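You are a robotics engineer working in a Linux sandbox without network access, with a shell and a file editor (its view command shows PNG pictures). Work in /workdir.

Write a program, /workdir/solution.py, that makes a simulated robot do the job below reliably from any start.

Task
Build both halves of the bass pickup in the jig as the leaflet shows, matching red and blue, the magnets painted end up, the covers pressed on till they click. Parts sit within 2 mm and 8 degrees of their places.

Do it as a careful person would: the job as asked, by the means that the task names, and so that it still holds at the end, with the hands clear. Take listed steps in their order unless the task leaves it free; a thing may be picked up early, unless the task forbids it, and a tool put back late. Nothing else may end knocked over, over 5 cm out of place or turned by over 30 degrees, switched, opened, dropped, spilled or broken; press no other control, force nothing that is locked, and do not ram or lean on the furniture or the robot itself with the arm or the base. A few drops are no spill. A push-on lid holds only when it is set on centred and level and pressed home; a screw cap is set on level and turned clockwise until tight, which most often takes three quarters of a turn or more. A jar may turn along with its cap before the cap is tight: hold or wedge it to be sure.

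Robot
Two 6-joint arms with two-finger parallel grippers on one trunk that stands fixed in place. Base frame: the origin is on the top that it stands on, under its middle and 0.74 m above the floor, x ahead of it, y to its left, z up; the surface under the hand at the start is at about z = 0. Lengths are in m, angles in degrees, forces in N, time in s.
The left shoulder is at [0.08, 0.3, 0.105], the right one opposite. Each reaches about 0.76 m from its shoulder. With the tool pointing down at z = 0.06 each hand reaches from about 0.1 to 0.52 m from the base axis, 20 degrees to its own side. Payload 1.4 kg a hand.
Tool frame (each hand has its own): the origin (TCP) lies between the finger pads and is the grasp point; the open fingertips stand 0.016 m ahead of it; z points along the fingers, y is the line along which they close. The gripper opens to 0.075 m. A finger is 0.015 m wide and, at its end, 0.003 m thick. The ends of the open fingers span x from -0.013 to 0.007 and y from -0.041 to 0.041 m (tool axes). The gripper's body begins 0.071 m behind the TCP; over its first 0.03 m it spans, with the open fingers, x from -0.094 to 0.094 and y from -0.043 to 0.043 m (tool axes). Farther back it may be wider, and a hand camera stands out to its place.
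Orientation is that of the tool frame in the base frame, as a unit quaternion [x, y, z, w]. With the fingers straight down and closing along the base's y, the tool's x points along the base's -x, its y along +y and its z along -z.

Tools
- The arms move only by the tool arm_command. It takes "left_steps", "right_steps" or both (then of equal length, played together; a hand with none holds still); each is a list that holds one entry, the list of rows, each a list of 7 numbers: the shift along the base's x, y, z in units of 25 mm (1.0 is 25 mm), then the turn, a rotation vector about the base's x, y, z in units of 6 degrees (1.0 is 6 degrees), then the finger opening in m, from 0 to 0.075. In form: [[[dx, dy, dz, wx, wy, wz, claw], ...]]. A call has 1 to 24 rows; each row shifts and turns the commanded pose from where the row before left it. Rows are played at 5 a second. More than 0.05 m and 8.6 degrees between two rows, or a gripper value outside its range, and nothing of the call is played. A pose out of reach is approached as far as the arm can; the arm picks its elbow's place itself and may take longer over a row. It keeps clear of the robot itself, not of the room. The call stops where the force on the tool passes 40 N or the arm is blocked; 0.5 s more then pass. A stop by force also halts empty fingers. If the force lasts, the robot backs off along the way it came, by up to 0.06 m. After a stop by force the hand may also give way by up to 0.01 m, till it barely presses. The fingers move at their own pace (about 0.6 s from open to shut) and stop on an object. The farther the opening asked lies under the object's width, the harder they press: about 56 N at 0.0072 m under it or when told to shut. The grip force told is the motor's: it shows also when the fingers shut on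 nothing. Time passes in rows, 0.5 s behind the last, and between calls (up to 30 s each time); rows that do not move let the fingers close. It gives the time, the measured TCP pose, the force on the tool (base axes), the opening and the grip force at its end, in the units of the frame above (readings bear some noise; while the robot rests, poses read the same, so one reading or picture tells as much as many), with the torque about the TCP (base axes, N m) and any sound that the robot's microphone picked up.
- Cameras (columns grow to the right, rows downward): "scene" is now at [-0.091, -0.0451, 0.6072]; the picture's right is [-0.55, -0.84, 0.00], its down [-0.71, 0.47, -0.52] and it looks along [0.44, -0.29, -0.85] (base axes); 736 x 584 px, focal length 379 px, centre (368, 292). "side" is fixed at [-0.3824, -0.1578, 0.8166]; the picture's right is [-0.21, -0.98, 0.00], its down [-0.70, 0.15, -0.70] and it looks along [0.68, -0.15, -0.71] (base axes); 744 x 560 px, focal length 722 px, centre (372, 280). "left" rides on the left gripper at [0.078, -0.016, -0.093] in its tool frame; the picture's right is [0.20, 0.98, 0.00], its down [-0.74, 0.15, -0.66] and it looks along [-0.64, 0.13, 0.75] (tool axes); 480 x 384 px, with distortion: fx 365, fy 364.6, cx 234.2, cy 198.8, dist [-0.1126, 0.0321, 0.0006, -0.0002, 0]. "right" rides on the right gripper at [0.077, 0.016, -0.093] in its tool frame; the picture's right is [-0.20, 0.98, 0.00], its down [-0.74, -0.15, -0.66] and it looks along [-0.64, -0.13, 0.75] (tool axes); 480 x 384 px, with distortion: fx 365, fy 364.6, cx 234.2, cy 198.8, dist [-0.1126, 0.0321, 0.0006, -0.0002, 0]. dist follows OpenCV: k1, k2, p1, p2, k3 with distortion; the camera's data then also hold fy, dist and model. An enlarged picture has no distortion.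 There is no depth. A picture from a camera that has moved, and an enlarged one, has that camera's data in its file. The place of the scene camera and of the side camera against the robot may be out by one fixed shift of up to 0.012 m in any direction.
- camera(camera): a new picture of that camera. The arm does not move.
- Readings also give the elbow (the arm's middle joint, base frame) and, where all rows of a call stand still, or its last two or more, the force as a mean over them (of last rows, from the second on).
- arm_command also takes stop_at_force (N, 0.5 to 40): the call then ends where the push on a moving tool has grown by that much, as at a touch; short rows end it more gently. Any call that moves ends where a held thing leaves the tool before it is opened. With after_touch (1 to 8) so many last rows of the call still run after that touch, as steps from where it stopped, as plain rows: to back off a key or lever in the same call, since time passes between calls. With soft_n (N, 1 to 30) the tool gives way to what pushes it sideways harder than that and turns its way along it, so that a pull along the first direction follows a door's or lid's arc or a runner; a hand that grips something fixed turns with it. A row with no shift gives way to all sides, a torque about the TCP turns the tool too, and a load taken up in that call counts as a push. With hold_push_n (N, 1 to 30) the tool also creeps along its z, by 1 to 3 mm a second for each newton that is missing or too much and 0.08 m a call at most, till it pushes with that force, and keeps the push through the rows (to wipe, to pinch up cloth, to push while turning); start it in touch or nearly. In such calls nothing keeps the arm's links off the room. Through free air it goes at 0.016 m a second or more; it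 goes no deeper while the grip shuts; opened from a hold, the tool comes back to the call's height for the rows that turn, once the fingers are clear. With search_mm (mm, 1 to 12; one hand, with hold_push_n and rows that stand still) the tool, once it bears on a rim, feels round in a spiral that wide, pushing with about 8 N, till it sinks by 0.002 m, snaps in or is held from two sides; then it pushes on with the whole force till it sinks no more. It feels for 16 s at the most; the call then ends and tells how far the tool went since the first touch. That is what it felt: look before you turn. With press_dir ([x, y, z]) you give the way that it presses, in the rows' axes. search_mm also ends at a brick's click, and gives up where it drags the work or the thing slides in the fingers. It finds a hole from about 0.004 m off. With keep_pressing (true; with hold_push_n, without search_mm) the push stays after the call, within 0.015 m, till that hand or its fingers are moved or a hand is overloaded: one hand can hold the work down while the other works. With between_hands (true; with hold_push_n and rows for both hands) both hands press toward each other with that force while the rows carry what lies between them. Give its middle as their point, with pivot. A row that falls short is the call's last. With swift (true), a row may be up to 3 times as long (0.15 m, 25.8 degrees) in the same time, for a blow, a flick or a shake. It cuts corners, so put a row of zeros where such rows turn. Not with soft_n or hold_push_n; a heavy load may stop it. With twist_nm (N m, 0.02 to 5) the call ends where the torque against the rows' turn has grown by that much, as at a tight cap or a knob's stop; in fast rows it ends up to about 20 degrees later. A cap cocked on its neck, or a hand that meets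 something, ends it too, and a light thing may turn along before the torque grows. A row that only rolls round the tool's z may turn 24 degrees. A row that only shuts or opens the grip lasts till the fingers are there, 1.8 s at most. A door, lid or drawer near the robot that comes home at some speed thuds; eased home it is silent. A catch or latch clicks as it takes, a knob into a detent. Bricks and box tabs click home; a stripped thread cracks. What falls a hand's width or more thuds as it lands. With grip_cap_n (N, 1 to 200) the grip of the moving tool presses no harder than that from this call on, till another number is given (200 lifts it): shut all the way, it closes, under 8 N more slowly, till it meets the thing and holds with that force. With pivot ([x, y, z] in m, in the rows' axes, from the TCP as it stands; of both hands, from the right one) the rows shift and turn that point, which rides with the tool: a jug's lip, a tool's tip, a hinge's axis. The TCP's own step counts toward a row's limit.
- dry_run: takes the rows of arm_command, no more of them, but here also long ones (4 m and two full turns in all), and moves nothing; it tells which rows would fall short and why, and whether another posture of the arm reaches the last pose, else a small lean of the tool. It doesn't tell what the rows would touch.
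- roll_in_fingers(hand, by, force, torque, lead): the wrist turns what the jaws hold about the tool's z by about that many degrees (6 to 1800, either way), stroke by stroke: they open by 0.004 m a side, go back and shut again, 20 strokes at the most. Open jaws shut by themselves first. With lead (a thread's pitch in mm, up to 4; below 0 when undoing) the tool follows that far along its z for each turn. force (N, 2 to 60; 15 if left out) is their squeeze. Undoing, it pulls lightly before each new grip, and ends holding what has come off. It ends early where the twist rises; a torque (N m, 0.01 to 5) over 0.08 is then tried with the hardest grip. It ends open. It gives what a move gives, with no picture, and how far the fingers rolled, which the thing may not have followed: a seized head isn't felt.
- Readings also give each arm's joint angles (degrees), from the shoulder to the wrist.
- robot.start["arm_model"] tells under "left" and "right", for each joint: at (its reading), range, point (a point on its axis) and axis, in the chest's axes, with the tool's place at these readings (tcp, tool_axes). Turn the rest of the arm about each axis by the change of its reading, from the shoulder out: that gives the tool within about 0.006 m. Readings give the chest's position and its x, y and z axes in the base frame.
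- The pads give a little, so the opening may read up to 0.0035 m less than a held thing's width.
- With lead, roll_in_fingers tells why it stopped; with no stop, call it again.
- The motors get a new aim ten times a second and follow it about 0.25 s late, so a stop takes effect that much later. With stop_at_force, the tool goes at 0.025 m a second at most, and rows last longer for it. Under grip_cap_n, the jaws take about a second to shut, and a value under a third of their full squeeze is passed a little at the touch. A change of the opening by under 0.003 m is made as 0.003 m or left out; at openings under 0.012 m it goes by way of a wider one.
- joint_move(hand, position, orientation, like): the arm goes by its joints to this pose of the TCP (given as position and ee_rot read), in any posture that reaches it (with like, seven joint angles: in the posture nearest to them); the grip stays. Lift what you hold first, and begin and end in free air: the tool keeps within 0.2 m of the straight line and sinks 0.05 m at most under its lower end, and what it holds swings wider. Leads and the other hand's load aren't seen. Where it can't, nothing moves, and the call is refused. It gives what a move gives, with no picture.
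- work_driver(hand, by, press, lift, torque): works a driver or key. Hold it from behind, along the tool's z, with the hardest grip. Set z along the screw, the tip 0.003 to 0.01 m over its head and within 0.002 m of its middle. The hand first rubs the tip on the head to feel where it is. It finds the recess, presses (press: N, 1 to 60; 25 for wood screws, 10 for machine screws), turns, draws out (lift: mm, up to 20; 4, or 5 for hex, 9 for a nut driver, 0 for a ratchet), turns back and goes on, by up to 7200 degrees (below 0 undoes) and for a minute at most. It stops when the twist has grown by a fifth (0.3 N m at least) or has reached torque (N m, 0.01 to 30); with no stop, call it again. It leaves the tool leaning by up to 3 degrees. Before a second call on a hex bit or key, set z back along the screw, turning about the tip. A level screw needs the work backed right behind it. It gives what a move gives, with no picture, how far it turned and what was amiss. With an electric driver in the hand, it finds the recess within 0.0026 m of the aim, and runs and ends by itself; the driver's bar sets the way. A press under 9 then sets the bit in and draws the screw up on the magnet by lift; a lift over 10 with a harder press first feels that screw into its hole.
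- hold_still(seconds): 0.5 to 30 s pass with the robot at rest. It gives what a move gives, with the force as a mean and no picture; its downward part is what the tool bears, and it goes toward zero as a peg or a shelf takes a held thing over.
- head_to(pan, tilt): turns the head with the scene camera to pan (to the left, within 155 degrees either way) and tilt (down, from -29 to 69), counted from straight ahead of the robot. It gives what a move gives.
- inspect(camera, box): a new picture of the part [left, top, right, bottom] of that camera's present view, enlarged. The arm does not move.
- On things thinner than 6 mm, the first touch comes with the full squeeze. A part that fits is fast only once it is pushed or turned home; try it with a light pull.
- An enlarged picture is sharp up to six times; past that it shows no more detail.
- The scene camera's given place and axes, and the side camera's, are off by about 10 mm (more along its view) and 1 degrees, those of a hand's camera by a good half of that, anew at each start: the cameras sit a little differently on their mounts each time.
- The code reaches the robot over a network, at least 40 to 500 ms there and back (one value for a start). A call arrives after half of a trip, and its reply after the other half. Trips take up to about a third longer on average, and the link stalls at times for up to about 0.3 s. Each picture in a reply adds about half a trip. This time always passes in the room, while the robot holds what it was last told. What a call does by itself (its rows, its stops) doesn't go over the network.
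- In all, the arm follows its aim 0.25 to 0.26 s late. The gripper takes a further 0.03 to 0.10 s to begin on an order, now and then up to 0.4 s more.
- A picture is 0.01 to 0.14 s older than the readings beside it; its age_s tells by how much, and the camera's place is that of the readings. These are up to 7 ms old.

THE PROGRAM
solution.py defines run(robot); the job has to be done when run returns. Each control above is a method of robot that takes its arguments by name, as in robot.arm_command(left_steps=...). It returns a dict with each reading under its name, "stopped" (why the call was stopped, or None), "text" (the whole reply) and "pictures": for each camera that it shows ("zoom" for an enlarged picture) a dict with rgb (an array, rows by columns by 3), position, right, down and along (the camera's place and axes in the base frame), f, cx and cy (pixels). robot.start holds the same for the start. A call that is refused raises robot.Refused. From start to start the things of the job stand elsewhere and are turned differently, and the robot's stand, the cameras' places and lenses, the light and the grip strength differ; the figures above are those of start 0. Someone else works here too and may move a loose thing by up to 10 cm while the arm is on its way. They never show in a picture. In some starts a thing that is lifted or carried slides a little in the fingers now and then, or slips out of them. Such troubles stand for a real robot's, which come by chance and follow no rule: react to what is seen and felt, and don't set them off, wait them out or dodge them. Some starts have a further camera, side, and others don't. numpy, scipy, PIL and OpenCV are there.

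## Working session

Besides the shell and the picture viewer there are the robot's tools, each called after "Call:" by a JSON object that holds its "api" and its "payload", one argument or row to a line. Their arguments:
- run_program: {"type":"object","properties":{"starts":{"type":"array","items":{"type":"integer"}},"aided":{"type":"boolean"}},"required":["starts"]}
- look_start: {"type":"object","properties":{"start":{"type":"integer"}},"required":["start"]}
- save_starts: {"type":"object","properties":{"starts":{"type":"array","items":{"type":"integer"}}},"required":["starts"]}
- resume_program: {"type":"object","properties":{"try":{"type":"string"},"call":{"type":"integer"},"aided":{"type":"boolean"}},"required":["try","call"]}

Start 0 reads:
t: 0.0
left_position: [0.3087, 0.293, 0.131]
left_ee_rot: [-0.005, 1.0, -0.01, 0.003]
left_contact_force: [-0.1, 0.4, 0.2]
left_ft_torque: [0.01, 0.0, -0.01]
left_finger_gap: 0.075
left_gripper_force: 0.1
left_joint angles: [0.7, 4.1, 0.0, 98.9, 76.6, 88.9, 1.3]
left_elbow: [0.099, 0.3, 0.368]
right_position: [0.3996, -0.2927, 0.123]
right_ee_rot: [0.004, 1.0, 0.009, -0.004]
right_contact_force: [0.4, 0.0, 0.7]
right_ft_torque: [0.0, 0.02, -0.03]
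right_finger_gap: 0.075
right_gripper_force: 0.1
right_joint angles: [0.6, 25.6, 0.0, 73.7, 81.1, 89.0, 1.1]
right_elbow: [0.194, -0.2988, 0.3431]
chest position: [-0.0, 0.0001, 0.1051]
chest axes: [[1.0, 0.0, 0.0], [0.0, 1.0, 0.0], [0.0, 0.0, 1.0]]
head pan, tilt: [-33.2, 58.5]
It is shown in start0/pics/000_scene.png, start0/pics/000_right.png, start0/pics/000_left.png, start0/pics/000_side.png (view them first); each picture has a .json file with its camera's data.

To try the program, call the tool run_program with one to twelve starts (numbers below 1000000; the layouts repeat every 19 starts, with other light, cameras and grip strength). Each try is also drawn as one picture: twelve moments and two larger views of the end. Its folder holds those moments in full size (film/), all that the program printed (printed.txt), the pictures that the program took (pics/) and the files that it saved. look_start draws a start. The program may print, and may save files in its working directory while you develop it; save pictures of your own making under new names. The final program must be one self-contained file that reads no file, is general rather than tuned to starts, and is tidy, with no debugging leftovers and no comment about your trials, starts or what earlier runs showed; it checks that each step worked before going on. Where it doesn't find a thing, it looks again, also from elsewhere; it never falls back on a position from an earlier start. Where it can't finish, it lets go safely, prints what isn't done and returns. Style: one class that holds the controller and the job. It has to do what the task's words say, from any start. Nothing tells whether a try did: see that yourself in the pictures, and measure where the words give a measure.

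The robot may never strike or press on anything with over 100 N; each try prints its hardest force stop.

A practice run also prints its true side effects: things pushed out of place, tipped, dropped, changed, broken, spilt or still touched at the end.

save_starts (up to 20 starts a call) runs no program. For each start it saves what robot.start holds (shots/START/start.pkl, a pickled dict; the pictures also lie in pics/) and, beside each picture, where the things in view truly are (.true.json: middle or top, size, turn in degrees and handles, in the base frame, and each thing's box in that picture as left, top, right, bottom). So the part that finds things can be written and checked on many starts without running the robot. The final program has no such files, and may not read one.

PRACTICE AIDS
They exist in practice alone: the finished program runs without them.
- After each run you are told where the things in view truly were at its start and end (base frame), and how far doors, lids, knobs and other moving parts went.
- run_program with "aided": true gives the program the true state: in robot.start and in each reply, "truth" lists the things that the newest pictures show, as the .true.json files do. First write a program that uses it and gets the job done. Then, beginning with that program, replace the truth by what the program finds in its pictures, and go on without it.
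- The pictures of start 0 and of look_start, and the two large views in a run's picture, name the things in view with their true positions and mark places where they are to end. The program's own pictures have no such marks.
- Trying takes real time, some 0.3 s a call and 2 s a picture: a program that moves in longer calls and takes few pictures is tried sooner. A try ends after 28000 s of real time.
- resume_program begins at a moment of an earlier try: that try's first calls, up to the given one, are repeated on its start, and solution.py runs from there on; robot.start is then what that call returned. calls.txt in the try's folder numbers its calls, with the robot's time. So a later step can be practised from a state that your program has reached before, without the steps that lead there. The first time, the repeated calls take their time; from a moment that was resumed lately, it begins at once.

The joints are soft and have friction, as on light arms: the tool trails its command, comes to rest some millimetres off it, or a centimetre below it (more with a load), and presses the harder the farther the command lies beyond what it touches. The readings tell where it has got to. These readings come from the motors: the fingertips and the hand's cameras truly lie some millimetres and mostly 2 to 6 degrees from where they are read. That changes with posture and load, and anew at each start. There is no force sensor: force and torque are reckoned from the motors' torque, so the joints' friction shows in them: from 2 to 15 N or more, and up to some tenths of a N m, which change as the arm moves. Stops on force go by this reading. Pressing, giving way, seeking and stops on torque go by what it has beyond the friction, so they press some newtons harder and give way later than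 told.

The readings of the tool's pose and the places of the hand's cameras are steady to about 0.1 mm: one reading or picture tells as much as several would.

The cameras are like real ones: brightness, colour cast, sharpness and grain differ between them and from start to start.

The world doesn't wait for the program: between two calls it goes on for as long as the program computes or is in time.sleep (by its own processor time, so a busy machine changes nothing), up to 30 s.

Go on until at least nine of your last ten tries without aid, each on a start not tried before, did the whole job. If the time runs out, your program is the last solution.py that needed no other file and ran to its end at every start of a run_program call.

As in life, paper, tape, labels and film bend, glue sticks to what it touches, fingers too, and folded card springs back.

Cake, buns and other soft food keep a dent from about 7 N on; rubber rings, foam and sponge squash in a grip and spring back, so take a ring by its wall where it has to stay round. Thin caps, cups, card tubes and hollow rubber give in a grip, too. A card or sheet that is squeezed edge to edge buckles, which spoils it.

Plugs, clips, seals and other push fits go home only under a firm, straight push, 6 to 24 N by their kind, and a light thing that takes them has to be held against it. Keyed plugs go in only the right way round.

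```bash
cd /workdir; ls -laR . | head -50; cat start0/pics/*.json
```

```text
.:
total 16
drwxr-xr-x  4 agent agent 4096 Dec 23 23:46 .
drwxr-xr-x 22 root  root  4096 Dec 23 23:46 ..
drwxr-xr-x  2 agent agent 4096 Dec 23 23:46 pics
drwxr-xr-x  3 agent agent 4096 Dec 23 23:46 start0

./pics:
total 8
drwxr-xr-x 2 agent agent 4096 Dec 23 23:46 .
drwxr-xr-x 4 agent agent 4096 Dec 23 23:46 ..

./start0:
total 12
drwxr-xr-x 3 agent agent 4096 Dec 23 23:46 .
drwxr-xr-x 4 agent agent 4096 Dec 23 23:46 ..
drwxr-xr-x 2 agent agent 4096 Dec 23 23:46 pics

./start0/pics:
total 1628
drwxr-xr-x 2 agent agent   4096 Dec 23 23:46 .
drwxr-xr-x 3 agent agent   4096 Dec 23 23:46 ..
-rw-r--r-- 1 agent agent    275 Jan  1  1970 000_left.json
-rw-r--r-- 1 agent agent 176206 Jan  1  1970 000_left.png
-rw-r--r-- 1 agent agent    278 Jan  1  1970 000_right.json
-rw-r--r-- 1 agent agent 260871 Jan  1  1970 000_right.png
-rw-r--r-- 1 agent agent    199 Jan  1  1970 000_scene.json
-rw-r--r-- 1 agent agent 605147 Jan  1  1970 000_scene.png
-rw-r--r-- 1 agent agent    201 Jan  1  1970 000_side.json
-rw-r--r-- 1 agent agent 591071 Jan  1  1970 000_side.png
{"position": [0.2317, 0.278, 0.2238], "right": [-0.2131, 0.9768, -0.0211], "down": [0.7321, 0.174, 0.6586], "along": [0.647, 0.1249, -0.7522], "f": 365.0, "cx": 234.2, "cy": 198.8, "fy": 364.6, "dist": [-0.1126, 0.0321, 0.0006, -0.0002, 0], "model": "radial", "age_s": 0.027}{"position": [0.3236, -0.2773, 0.2165], "right": [0.2105, 0.9774, 0.015], "down": [0.7417, -0.1697, 0.6489], "along": [0.6369, -0.1256, -0.7607], "f": 365.0, "cx": 234.2, "cy": 198.8, "fy": 364.6, "dist": [-0.1126, 0.0321, 0.0006, -0.0002, 0], "model": "radial", "age_s": 0.031}{"position": [-0.091, -0.0451, 0.6072], "right": [-0.5473, -0.8369, 0.0], "down": [-0.7139, 0.4669, -0.5219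], "along": [0.4368, -0.2856, -0.853], "f": 379.2, "cx": 368.0, "cy": 292.0, "age_s": 0.046}{"position": [-0.3824, -0.1578, 0.8166], "right": [-0.2147, -0.9767, 0.0], "down": [-0.6963, 0.1531, -0.7013], "along": [0.6849, -0.1506, -0.7129], "f": 721.9, "cx": 372.0, "cy": 280.0, "age_s": 0.037}
```

View /workdir/start0/pics/000_scene.png

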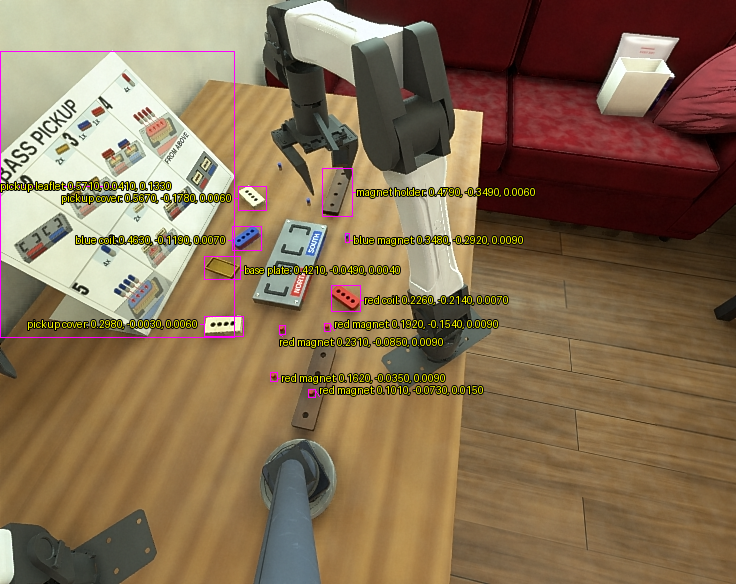

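View /workdir/start0/pics/000_right.png

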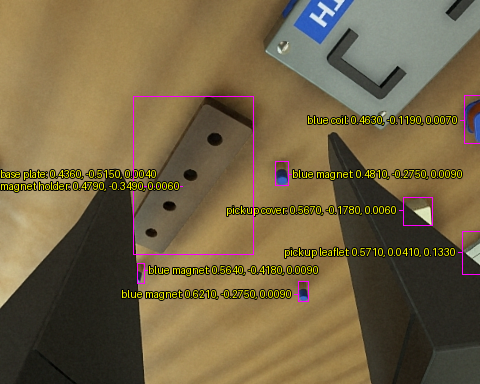

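View /workdir/start0/pics/000_left.png

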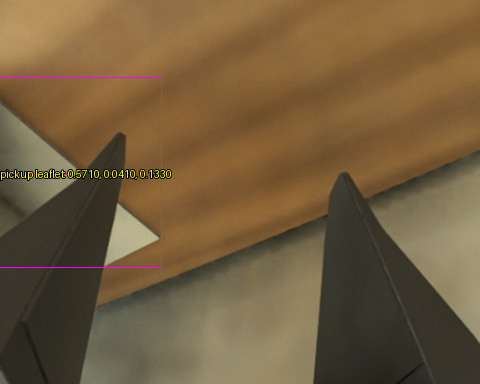

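View /workdir/start0/pics/000_side.png

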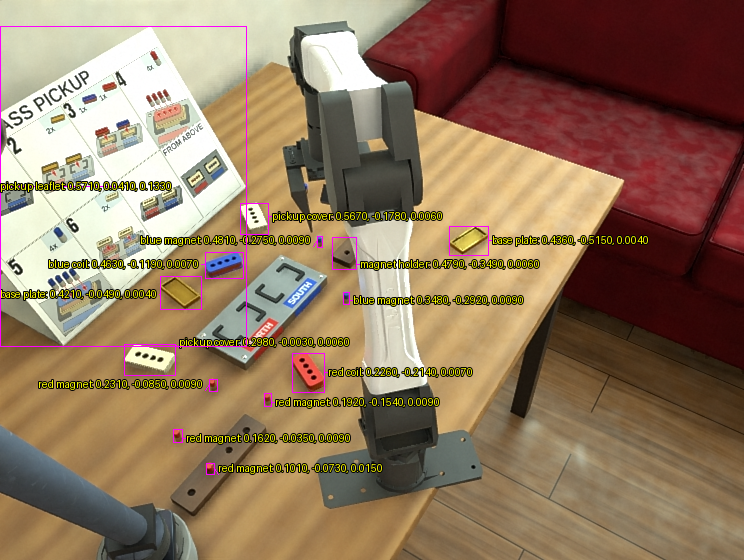

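Call:
{"api": "save_starts", "payload": {
  "starts": [0,1,2,3,4,5,6,7,8,9,10,11,12,13,14,15,16,17,18]
}}

```text
shots/0: start.pkl, pics/000_scene.true.json, pics/000_right.true.json, pics/000_left.true.json, pics/000_side.true.json
shots/1: start.pkl, pics/000_scene.true.json, pics/000_right.true.json, pics/000_left.true.json, pics/000_side.true.json
shots/2: start.pkl, pics/000_scene.true.json, pics/000_right.true.json, pics/000_left.true.json, pics/000_side.true.json
shots/3: start.pkl, pics/000_scene.true.json, pics/000_right.true.json, pics/000_left.true.json, pics/000_side.true.json
shots/4: start.pkl, pics/000_scene.true.json, pics/000_right.true.json, pics/000_left.true.json, pics/000_side.true.json
shots/5: start.pkl, pics/000_scene.true.json, pics/000_right.true.json, pics/000_left.true.json, pics/000_side.true.json
shots/6: start.pkl, pics/000_scene.true.json, pics/000_right.true.json, pics/000_left.true.json, pics/000_side.true.json
shots/7: start.pkl, pics/000_scene.true.json, pics/000_right.true.json, pics/000_left.true.json, pics/000_side.true.json
shots/8: start.pkl, pics/000_scene.true.json, pics/000_right.true.json, pics/000_left.true.json, pics/000_side.true.json
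shots/9: start.pkl, pics/000_scene.true.json, pics/000_right.true.json, pics/000_left.true.json, pics/000_side.true.json
shots/10: start.pkl, pics/000_scene.true.json, pics/000_right.true.json, pics/000_left.true.json, pics/000_side.true.json
shots/11: start.pkl, pics/000_scene.true.json, pics/000_right.true.json, pics/000_left.true.json, pics/000_side.true.json
shots/12: start.pkl, pics/000_scene.true.json, pics/000_right.true.json, pics/000_left.true.json, pics/000_side.true.json
shots/13: start.pkl, pics/000_scene.true.json, pics/000_right.true.json, pics/000_left.true.json, pics/000_side.true.json
shots/14: start.pkl, pics/000_scene.true.json, pics/000_right.true.json, pics/000_left.true.json, pics/000_side.true.json
shots/15: start.pkl, pics/000_scene.true.json, pics/000_right.true.json, pics/000_left.true.json, pics/000_side.true.json
shots/16: start.pkl, pics/000_scene.true.json, pics/000_right.true.json, pics/000_left.true.json, pics/000_side.true.json
shots/17: start.pkl, pics/000_scene.true.json, pics/000_right.true.json, pics/000_left.true.json, pics/000_side.true.json
shots/18: start.pkl, pics/000_scene.true.json, pics/000_right.true.json, pics/000_left.true.json, pics/000_side.true.json
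```

```bash
cd /workdir; nproc; free -g; python3 -c "import sys,numpy,scipy,cv2,PIL;print(sys.version,numpy.__version__,scipy.__version__,cv2.__version__,PIL.__version__)"; pip list 2>/dev/null; which gcc g++ cc
```

```text
2
               total        used        free      shared  buff/cache   available
Mem:               3           0           3           0           0           3
Swap:              0           0           0
3.13.15 (main, Aug  5 2026, 12:25:43) [GCC 15.3.0] 2.3.5 1.16.1 4.12.0 12.3.0which: no gcc in (/usr/local/sbin:/usr/local/bin:/usr/sbin:/usr/bin:/sbin:/bin)
which: no g++ in (/usr/local/sbin:/usr/local/bin:/usr/sbin:/usr/bin:/sbin:/bin)
which: no cc in (/usr/local/sbin:/usr/local/bin:/usr/sbin:/usr/bin:/sbin:/bin)
```

```bash
cd /workdir; ls -la shots/0 shots/0/pics; cat shots/0/pics/000_scene.true.json; echo; cat shots/0/pics/000_side.true.json; python3 -c "
import pickle
d=pickle.load(open('shots/0/start.pkl','rb'))
for k,v in d.items():
    if k!='pictures': print(k,repr(v))
for k,v in d['pictures'].items():
    print(k,{a:(b if a!='rgb' else b.shape) for a,b in v.items()})
"
```

```text
shots/0:
total 3580
drwxr-xr-x  3 agent agent    4096 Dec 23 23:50 .
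drwxr-xr-x 21 agent agent    4096 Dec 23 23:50 ..
drwxr-xr-x  2 agent agent    4096 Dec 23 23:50 pics
-rw-r--r--  1 agent agent 3650648 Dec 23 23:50 start.pkl

shots/0/pics:
total 1664
drwxr-xr-x 2 agent agent   4096 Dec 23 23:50 .
drwxr-xr-x 3 agent agent   4096 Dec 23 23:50 ..
-rw-r--r-- 1 agent agent    275 Jan  1  1970 000_left.json
-rw-r--r-- 1 agent agent 187671 Jan  1  1970 000_left.png
-rw-r--r-- 1 agent agent   2333 Jan  1  1970 000_left.true.json
-rw-r--r-- 1 agent agent    278 Jan  1  1970 000_right.json
-rw-r--r-- 1 agent agent 261615 Jan  1  1970 000_right.png
-rw-r--r-- 1 agent agent   2534 Jan  1  1970 000_right.true.json
-rw-r--r-- 1 agent agent    199 Jan  1  1970 000_scene.json
-rw-r--r-- 1 agent agent 613391 Jan  1  1970 000_scene.png
-rw-r--r-- 1 agent agent   2650 Jan  1  1970 000_scene.true.json
-rw-r--r-- 1 agent agent    201 Jan  1  1970 000_side.json
-rw-r--r-- 1 agent agent 594021 Jan  1  1970 000_side.png
-rw-r--r-- 1 agent agent   2708 Jan  1  1970 000_side.true.json
{"time_s": 0.0, "things": [{"name": "base plate", "centre": [0.421, -0.049, 0.004], "size": [0.062, 0.03, 0.008], "yaw": 35.0, "tilt": 0, "foot_top_z": [0.0, 0.008], "box": [204, 256, 240, 279]}, {"name": "red coil", "centre": [0.226, -0.214, 0.007], "size": [0.056, 0.024, 0.014], "yaw": -162.0, "tilt": 0, "foot_top_z": [0.0, 0.014], "box": [331, 285, 360, 311]}, {"name": "red magnet", "centre": [0.162, -0.035, 0.009], "size": [0.008, 0.008, 0.019], "yaw": 161.0, "tilt": 0, "foot_top_z": [0.0, 0.019], "box": [270, 372, 277, 381]}, {"name": "red magnet", "centre": [0.101, -0.073, 0.015], "size": [0.008, 0.008, 0.019], "yaw": -45.0, "tilt": 0, "foot_top_z": [0.006, 0.025], "box": [308, 389, 315, 397]}, {"name": "red magnet", "centre": [0.192, -0.154, 0.009], "size": [0.008, 0.008, 0.019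], "yaw": -77.0, "tilt": 0, "foot_top_z": [0.0, 0.019], "box": [324, 323, 330, 331]}, {"name": "red magnet", "centre": [0.231, -0.085, 0.009], "size": [0.008, 0.008, 0.019], "yaw": 158.0, "tilt": 0, "foot_top_z": [0.0, 0.019], "box": [279, 325, 285, 334]}, {"name": "base plate", "centre": [0.436, -0.515, 0.004], "size": [0.062, 0.03, 0.008], "yaw": 118.0, "tilt": 0, "foot_top_z": [0.0, 0.008]}, {"name": "blue coil", "centre": [0.463, -0.119, 0.007], "size": [0.056, 0.024, 0.014], "yaw": -75.0, "tilt": 0, "foot_top_z": [0.0, 0.014], "box": [232, 226, 261, 250]}, {"name": "blue magnet", "centre": [0.481, -0.275, 0.009], "size": [0.008, 0.008, 0.019], "yaw": -99.0, "tilt": 0, "foot_top_z": [0.0, 0.019]}, {"name": "blue magnet", "centre": [0.348, -0.292, 0.009], "size": [0.008, 0.008, 0.019], "yaw": -130.0, "tilt": 0, "foot_top_z": [0.0, 0.019], "box": [345, 233, 349, 242]}, {"name": "blue magnet", "centre": [0.621, -0.275, 0.009], "size": [0.008, 0.008, 0.019], "yaw": 18.0, "tilt": 0, "foot_top_z": [0.0, 0.019]}, {"name": "blue magnet", "centre": [0.564, -0.418, 0.009], "size": [0.008, 0.008, 0.019], "yaw": -43.0, "tilt": 0, "foot_top_z": [0.0, 0.019]}, {"name": "pickup cover", "centre": [0.298, -0.003, 0.006], "size": [0.062, 0.03, 0.012], "yaw": -119.0, "tilt": 0, "foot_top_z": [0.0, 0.012], "box": [204, 316, 243, 336]}, {"name": "pickup cover", "centre": [0.567, -0.178, 0.006], "size": [0.062, 0.03, 0.012], "yaw": 9.0, "tilt": 0, "foot_top_z": [0.0, 0.012], "box": [238, 186, 266, 210]}, {"name": "magnet holder", "centre": [0.479, -0.349, 0.006], "size": [0.14, 0.036, 0.012], "yaw": -45.0, "tilt": 0, "foot_top_z": [0.0, 0.012], "box": [322, 168, 352, 216]}, {"name": "pickup leaflet", "centre": [0.571, 0.041, 0.133], "size": [0.42, 0.193, 0.265], "yaw": -44.0, "tilt": 0, "foot_top_z":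 [0.0, 0.265], "box": [0, 51, 234, 337]}]}
{"time_s": 0.0, "things": [{"name": "base plate", "centre": [0.421, -0.049, 0.004], "size": [0.062, 0.03, 0.008], "yaw": 35.0, "tilt": 0, "foot_top_z": [0.0, 0.008], "box": [160, 276, 201, 309]}, {"name": "red coil", "centre": [0.226, -0.214, 0.007], "size": [0.056, 0.024, 0.014], "yaw": -162.0, "tilt": 0, "foot_top_z": [0.0, 0.014], "box": [292, 353, 324, 392]}, {"name": "red magnet", "centre": [0.162, -0.035, 0.009], "size": [0.008, 0.008, 0.019], "yaw": 161.0, "tilt": 0, "foot_top_z": [0.0, 0.019], "box": [173, 429, 182, 442]}, {"name": "red magnet", "centre": [0.101, -0.073, 0.015], "size": [0.008, 0.008, 0.019], "yaw": -45.0, "tilt": 0, "foot_top_z": [0.006, 0.025], "box": [206, 463, 214, 474]}, {"name": "red magnet", "centre": [0.192, -0.154, 0.009], "size": [0.008, 0.008, 0.019], "yaw": -77.0, "tilt": 0, "foot_top_z": [0.0, 0.019], "box": [264, 393, 271, 406]}, {"name": "red magnet", "centre": [0.231, -0.085, 0.009], "size": [0.008, 0.008, 0.019], "yaw": 158.0, "tilt": 0, "foot_top_z": [0.0, 0.019], "box": [209, 379, 217, 391]}, {"name": "base plate", "centre": [0.436, -0.515, 0.004], "size": [0.062, 0.03, 0.008], "yaw": 118.0, "tilt": 0, "foot_top_z": [0.0, 0.008], "box": [449, 226, 488, 255]}, {"name": "blue coil", "centre": [0.463, -0.119, 0.007], "size": [0.056, 0.024, 0.014], "yaw": -75.0, "tilt": 0, "foot_top_z": [0.0, 0.014], "box": [205, 252, 243, 278]}, {"name": "blue magnet", "centre": [0.481, -0.275, 0.009], "size": [0.008, 0.008, 0.019], "yaw": -99.0, "tilt": 0, "foot_top_z": [0.0, 0.019], "box": [317, 236, 322, 247]}, {"name": "blue magnet", "centre": [0.348, -0.292, 0.009], "size": [0.008, 0.008, 0.019], "yaw": -130.0, "tilt": 0, "foot_top_z": [0.0, 0.019], "box": [343, 292, 349, 304]}, {"name": "blue magnet",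 "centre": [0.621, -0.275, 0.009], "size": [0.008, 0.008, 0.019], "yaw": 18.0, "tilt": 0, "foot_top_z": [0.0, 0.019]}, {"name": "blue magnet", "centre": [0.564, -0.418, 0.009], "size": [0.008, 0.008, 0.019], "yaw": -43.0, "tilt": 0, "foot_top_z": [0.0, 0.019]}, {"name": "pickup cover", "centre": [0.298, -0.003, 0.006], "size": [0.062, 0.03, 0.012], "yaw": -119.0, "tilt": 0, "foot_top_z": [0.0, 0.012], "box": [124, 344, 175, 375]}, {"name": "pickup cover", "centre": [0.567, -0.178, 0.006], "size": [0.062, 0.03, 0.012], "yaw": 9.0, "tilt": 0, "foot_top_z": [0.0, 0.012], "box": [240, 203, 268, 234]}, {"name": "magnet holder", "centre": [0.479, -0.349, 0.006], "size": [0.14, 0.036, 0.012], "yaw": -45.0, "tilt": 0, "foot_top_z": [0.0, 0.012], "box": [332, 237, 356, 269]}, {"name": "pickup leaflet", "centre": [0.571, 0.041, 0.133], "size": [0.42, 0.193, 0.265], "yaw": -44.0, "tilt": 0, "foot_top_z": [0.0, 0.265], "box": [0, 26, 246, 346]}]}stopped None
text 't: 0.0\nleft_position: [0.3087, 0.293, 0.131]\nleft_ee_rot: [-0.005, 1.0, -0.01, 0.003]\nleft_contact_force: [-0.1, 0.4, 0.2]\nleft_ft_torque: [0.01, 0.0, -0.01]\nleft_finger_gap: 0.075\nleft_gripper_force: 0.1\nleft_joint angles: [0.7, 4.1, 0.0, 98.9, 76.6, 88.9, 1.3]\nleft_elbow: [0.099, 0.3, 0.368]\nright_position: [0.3996, -0.2927, 0.123]\nright_ee_rot: [0.004, 1.0, 0.009, -0.004]\nright_contact_force: [0.4, 0.0, 0.7]\nright_ft_torque: [0.0, 0.02, -0.03]\nright_finger_gap: 0.075\nright_gripper_force: 0.1\nright_joint angles: [0.6, 25.6, 0.0, 73.7, 81.1, 89.0, 1.1]\nright_elbow: [0.194, -0.2988, 0.3431]\nchest position: [-0.0, 0.0001, 0.1051]\nchest axes: [[1.0, 0.0, 0.0], [0.0, 1.0, 0.0], [0.0, 0.0, 1.0]]\nhead pan, tilt: [-33.2, 58.5]'
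t 0.0
left_position [0.3087, 0.293, 0.131]
left_ee_rot [-0.005, 1.0, -0.01, 0.003]
left_contact_force [-0.1, 0.4, 0.2]
left_ft_torque [0.01, 0.0, -0.01]
left_finger_gap 0.075
left_gripper_force 0.1
left_joint angles [0.7, 4.1, 0.0, 98.9, 76.6, 88.9, 1.3]
left_elbow [0.099, 0.3, 0.368]
right_position [0.3996, -0.2927, 0.123]
right_ee_rot [0.004, 1.0, 0.009, -0.004]
right_contact_force [0.4, 0.0, 0.7]
right_ft_torque [0.0, 0.02, -0.03]
right_finger_gap 0.075
right_gripper_force 0.1
right_joint angles [0.6, 25.6, 0.0, 73.7, 81.1, 89.0, 1.1]
right_elbow [0.194, -0.2988, 0.3431]
chest position [-0.0, 0.0001, 0.1051]
chest axes [[1.0, 0.0, 0.0], [0.0, 1.0, 0.0], [0.0, 0.0, 1.0]]
head pan, tilt [-33.2, 58.5]
arm_model {'left': {'at': [0.69, 4.11, 0.0, 98.94, 76.58, 88.89, 1.27], 'range': [[-148.0, 173.0], [-88.0, 118.0], [0.0, 0.0], [2.0, 175.0], [-88.0, 88.0], [2.0, 178.0], [-118.0, 118.0]], 'point': [[0.06, 0.3, -0.0409], [0.08, 0.2997, 0.0], [0.08, 0.2997, 0.0], [0.0989, 0.2995, 0.2634], [0.3511, 0.2965, 0.2665], [0.3911, 0.296, 0.1927], [0.3518, 0.2958, 0.1572]], 'axis': [[0.0, 0.0, -1.0], [0.012, 0.9999, 0.0], [0.0, 0.0, 0.0], [0.012, 0.9999, 0.0], [0.012, 0.9999, 0.0], [0.9999, -0.012, 0.0064], [-0.0061, 0.0195, 0.9998]], 'slides': [False, False, False, False, False, False, False], 'tcp': [0.3086, 0.2928, 0.026], 'tool_axes': [[-0.9999, -0.0101, -0.006], [-0.01, 0.9998, -0.0195], [0.0061, -0.0195, -0.9998]]}, 'right': {'at': [0.59, 25.58, 0.0, 73.71, 81.13, 89.01, 1.06], 'range': [[-148.0, 173.0], [-88.0, 118.0], [0.0, 0.0], [2.0, 175.0], [-88.0, 88.0], [2.0, 178.0], [-118.0, 118.0]], 'point': [[0.06, -0.3, -0.0409], [0.08, -0.2998, 0.0], [0.08, -0.2998, 0.0], [0.194, -0.2986, 0.2382], [0.4454, -0.296, 0.2578], [0.4844, -0.2956, 0.1835], [0.4446, -0.2954, 0.1485]], 'axis':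 [[0.0, 0.0, 1.0], [-0.0103, 0.9999, 0.0], [0.0, 0.0, 0.0], [-0.0103, 0.9999, 0.0], [-0.0103, 0.9999, 0.0], [-0.9999, -0.0103, 0.0074], [-0.0076, 0.0172, -0.9998]], 'slides': [False, False, False, False, False, False, False], 'tcp': [0.3996, -0.2928, 0.0179], 'tool_axes': [[-0.9999, 0.0083, 0.0077], [0.0084, 0.9998, 0.0171], [-0.0076, 0.0172, -0.9998]]}}
scene {'position': array([-0.091 , -0.0451,  0.6072]), 'right': array([-0.5473, -0.8369,  0.    ]), 'down': array([-0.7139,  0.4669, -0.5219]), 'along': array([ 0.4368, -0.2856, -0.853 ]), 'f': 379.2, 'cx': 368.0, 'cy': 292.0, 'age_s': 0.046, 'rgb': (584, 736, 3)}
right {'position': array([ 0.3236, -0.2773,  0.2165]), 'right': array([0.2105, 0.9774, 0.015 ]), 'down': array([ 0.7417, -0.1697,  0.6489]), 'along': array([ 0.6369, -0.1256, -0.7607]), 'f': 365.0, 'cx': 234.2, 'cy': 198.8, 'fy': 364.6, 'dist': array([-0.1126,  0.0321,  0.0006, -0.0002,  0.    ]), 'model': 'radial', 'age_s': 0.031, 'rgb': (384, 480, 3)}
left {'position': array([0.2317, 0.278 , 0.2238]), 'right': array([-0.2131,  0.9768, -0.0211]), 'down': array([0.7321, 0.174 , 0.6586]), 'along': array([ 0.647 ,  0.1249, -0.7522]), 'f': 365.0, 'cx': 234.2, 'cy': 198.8, 'fy': 364.6, 'dist': array([-0.1126,  0.0321,  0.0006, -0.0002,  0.    ]), 'model': 'radial', 'age_s': 0.027, 'rgb': (384, 480, 3)}
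side {'position': array([-0.3824, -0.1578,  0.8166]), 'right': array([-0.2147, -0.9767,  0.    ]), 'down': array([-0.6963,  0.1531, -0.7013]), 'along': array([ 0.6849, -0.1506, -0.7129]), 'f': 721.9, 'cx': 372.0, 'cy': 280.0, 'age_s': 0.037, 'rgb': (560, 744, 3)}
```

```bash
cd /workdir; mkdir -p tmp; python3 -c "
import pickle,cv2,numpy as np
ims=[]
for i in range(19):
    d=pickle.load(open(f'shots/{i}/start.pkl','rb'))
    print(i,list(d['pictures']),d['left_position'],d['right_position'],d['head pan, tilt'],d['pictures']['scene']['rgb'].shape,d['pictures']['scene']['f'],d['pictures']['right']['f'], d['chest position'])
    ims.append(cv2.resize(d['pictures']['scene']['rgb'],(736,584))[:,:,::-1])
ims.append(ims[0]*0)
for k in range(5):
    a=ims[4*k:4*k+4]
    cv2.imwrite(f'tmp/m{k}.png',np.vstack([np.hstack(a[:2]),np.hstack(a[2:])]))
"
```

```text
0 ['scene', 'right', 'left', 'side'] [0.3087, 0.293, 0.131] [0.3996, -0.2927, 0.123] [-33.2, 58.5] (584, 736, 3) 379.2 365.0 [-0.0, 0.0001, 0.1051]
1 ['scene', 'right', 'left', 'side'] [0.3077, 0.2928, 0.1268] [0.3998, -0.2937, 0.1223] [-8.3, 60.2] (584, 736, 3) 320.0 365.0 [0.0001, 0.0, 0.1049]
2 ['scene', 'right', 'left', 'side'] [0.3003, 0.2406, 0.115] [0.186, -0.6277, 0.1166] [-13.9, 58.8] (584, 736, 3) 365.4 365.0 [0.0, -0.0001, 0.105]
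3 ['scene', 'right', 'left', 'side'] [0.3906, 0.2184, 0.118] [0.3986, -0.2932, 0.1249] [-9.4, 56.1] (584, 736, 3) 307.1 365.0 [0.0002, -0.0, 0.1049]
4 ['scene', 'right', 'left', 'side'] [0.398, 0.292, 0.1181] [0.3089, -0.2938, 0.1251] [23.4, 57.1] (584, 736, 3) 280.4 365.0 [-0.0001, -0.0001, 0.105]
5 ['scene', 'right', 'left', 'side'] [0.3962, 0.293, 0.1215] [0.3088, -0.2932, 0.1245] [8.1, 63.1] (584, 736, 3) 290.1 365.0 [0.0001, 0.0, 0.105]
6 ['scene', 'right', 'left', 'side'] [0.3084, 0.2926, 0.1352] [0.3999, -0.2933, 0.1217] [-9.4, 57.5] (584, 736, 3) 292.1 365.0 [0.0001, 0.0001, 0.1049]
7 ['scene', 'right', 'left', 'side'] [0.308, 0.2928, 0.1365] [0.3996, -0.2928, 0.1222] [-14.1, 59.9] (584, 736, 3) 352.9 365.0 [0.0001, -0.0, 0.1049]
8 ['scene', 'right', 'left', 'side'] [0.3993, 0.2922, 0.1175] [0.3882, -0.2173, 0.1244] [20.4, 59.8] (584, 736, 3) 298.5 365.0 [-0.0, -0.0001, 0.105]
9 ['scene', 'right', 'left', 'side'] [0.3994, 0.2921, 0.1245] [0.3884, -0.2164, 0.1249] [15.9, 58.8] (584, 736, 3) 348.9 365.0 [0.0001, -0.0001, 0.1051]
10 ['scene', 'right', 'left', 'side'] [0.3084, 0.2925, 0.1324] [0.3995, -0.2918, 0.1227] [-6.7, 60.5] (584, 736, 3) 343.7 365.0 [0.0002, -0.0001, 0.105]
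11 ['scene', 'right', 'left', 'side'] [0.3031, 0.2931, 0.1477] [0.3992, -0.2923, 0.1227] [-7.5, 60.9] (584, 736, 3) 335.6 365.0 [-0.0, 0.0002, 0.1052]
12 ['scene', 'right', 'left', 'side'] [0.3992, 0.2925, 0.1181] [0.3087, -0.2932, 0.1247] [15.3, 62.1] (584, 736, 3) 301.9 365.0 [-0.0001, -0.0, 0.1049]
13 ['scene', 'right', 'left', 'side'] [0.3087, 0.2925, 0.1196] [0.4001, -0.2932, 0.1218] [-12.9, 60.9] (584, 736, 3) 308.2 365.0 [-0.0, 0.0, 0.105]
14 ['scene', 'right', 'left', 'side'] [0.2995, 0.241, 0.144] [0.3994, -0.2924, 0.1219] [-7.2, 58.7] (584, 736, 3) 355.3 365.0 [-0.0001, -0.0, 0.105]
15 ['scene', 'right', 'left', 'side'] [0.3983, 0.2927, 0.1249] [0.3993, -0.2932, 0.1224] [4.1, 59.6] (584, 736, 3) 304.3 365.0 [0.0, 0.0001, 0.105]
16 ['scene', 'right', 'left', 'side'] [0.3074, 0.2929, 0.1223] [0.3996, -0.2925, 0.1228] [-6.6, 56.8] (584, 736, 3) 304.0 365.0 [-0.0, 0.0001, 0.105]
17 ['scene', 'right', 'left', 'side'] [0.4, 0.2919, 0.125] [0.311, -0.2926, 0.1819] [12.3, 58.1] (584, 736, 3) 379.8 365.0 [0.0001, 0.0001, 0.105]
18 ['scene', 'right', 'left', 'side'] [0.3088, 0.2926, 0.1342] [0.3994, -0.2923, 0.1222] [-17.6, 59.6] (584, 736, 3) 326.6 365.0 [0.0001, 0.0001, 0.1049]
```

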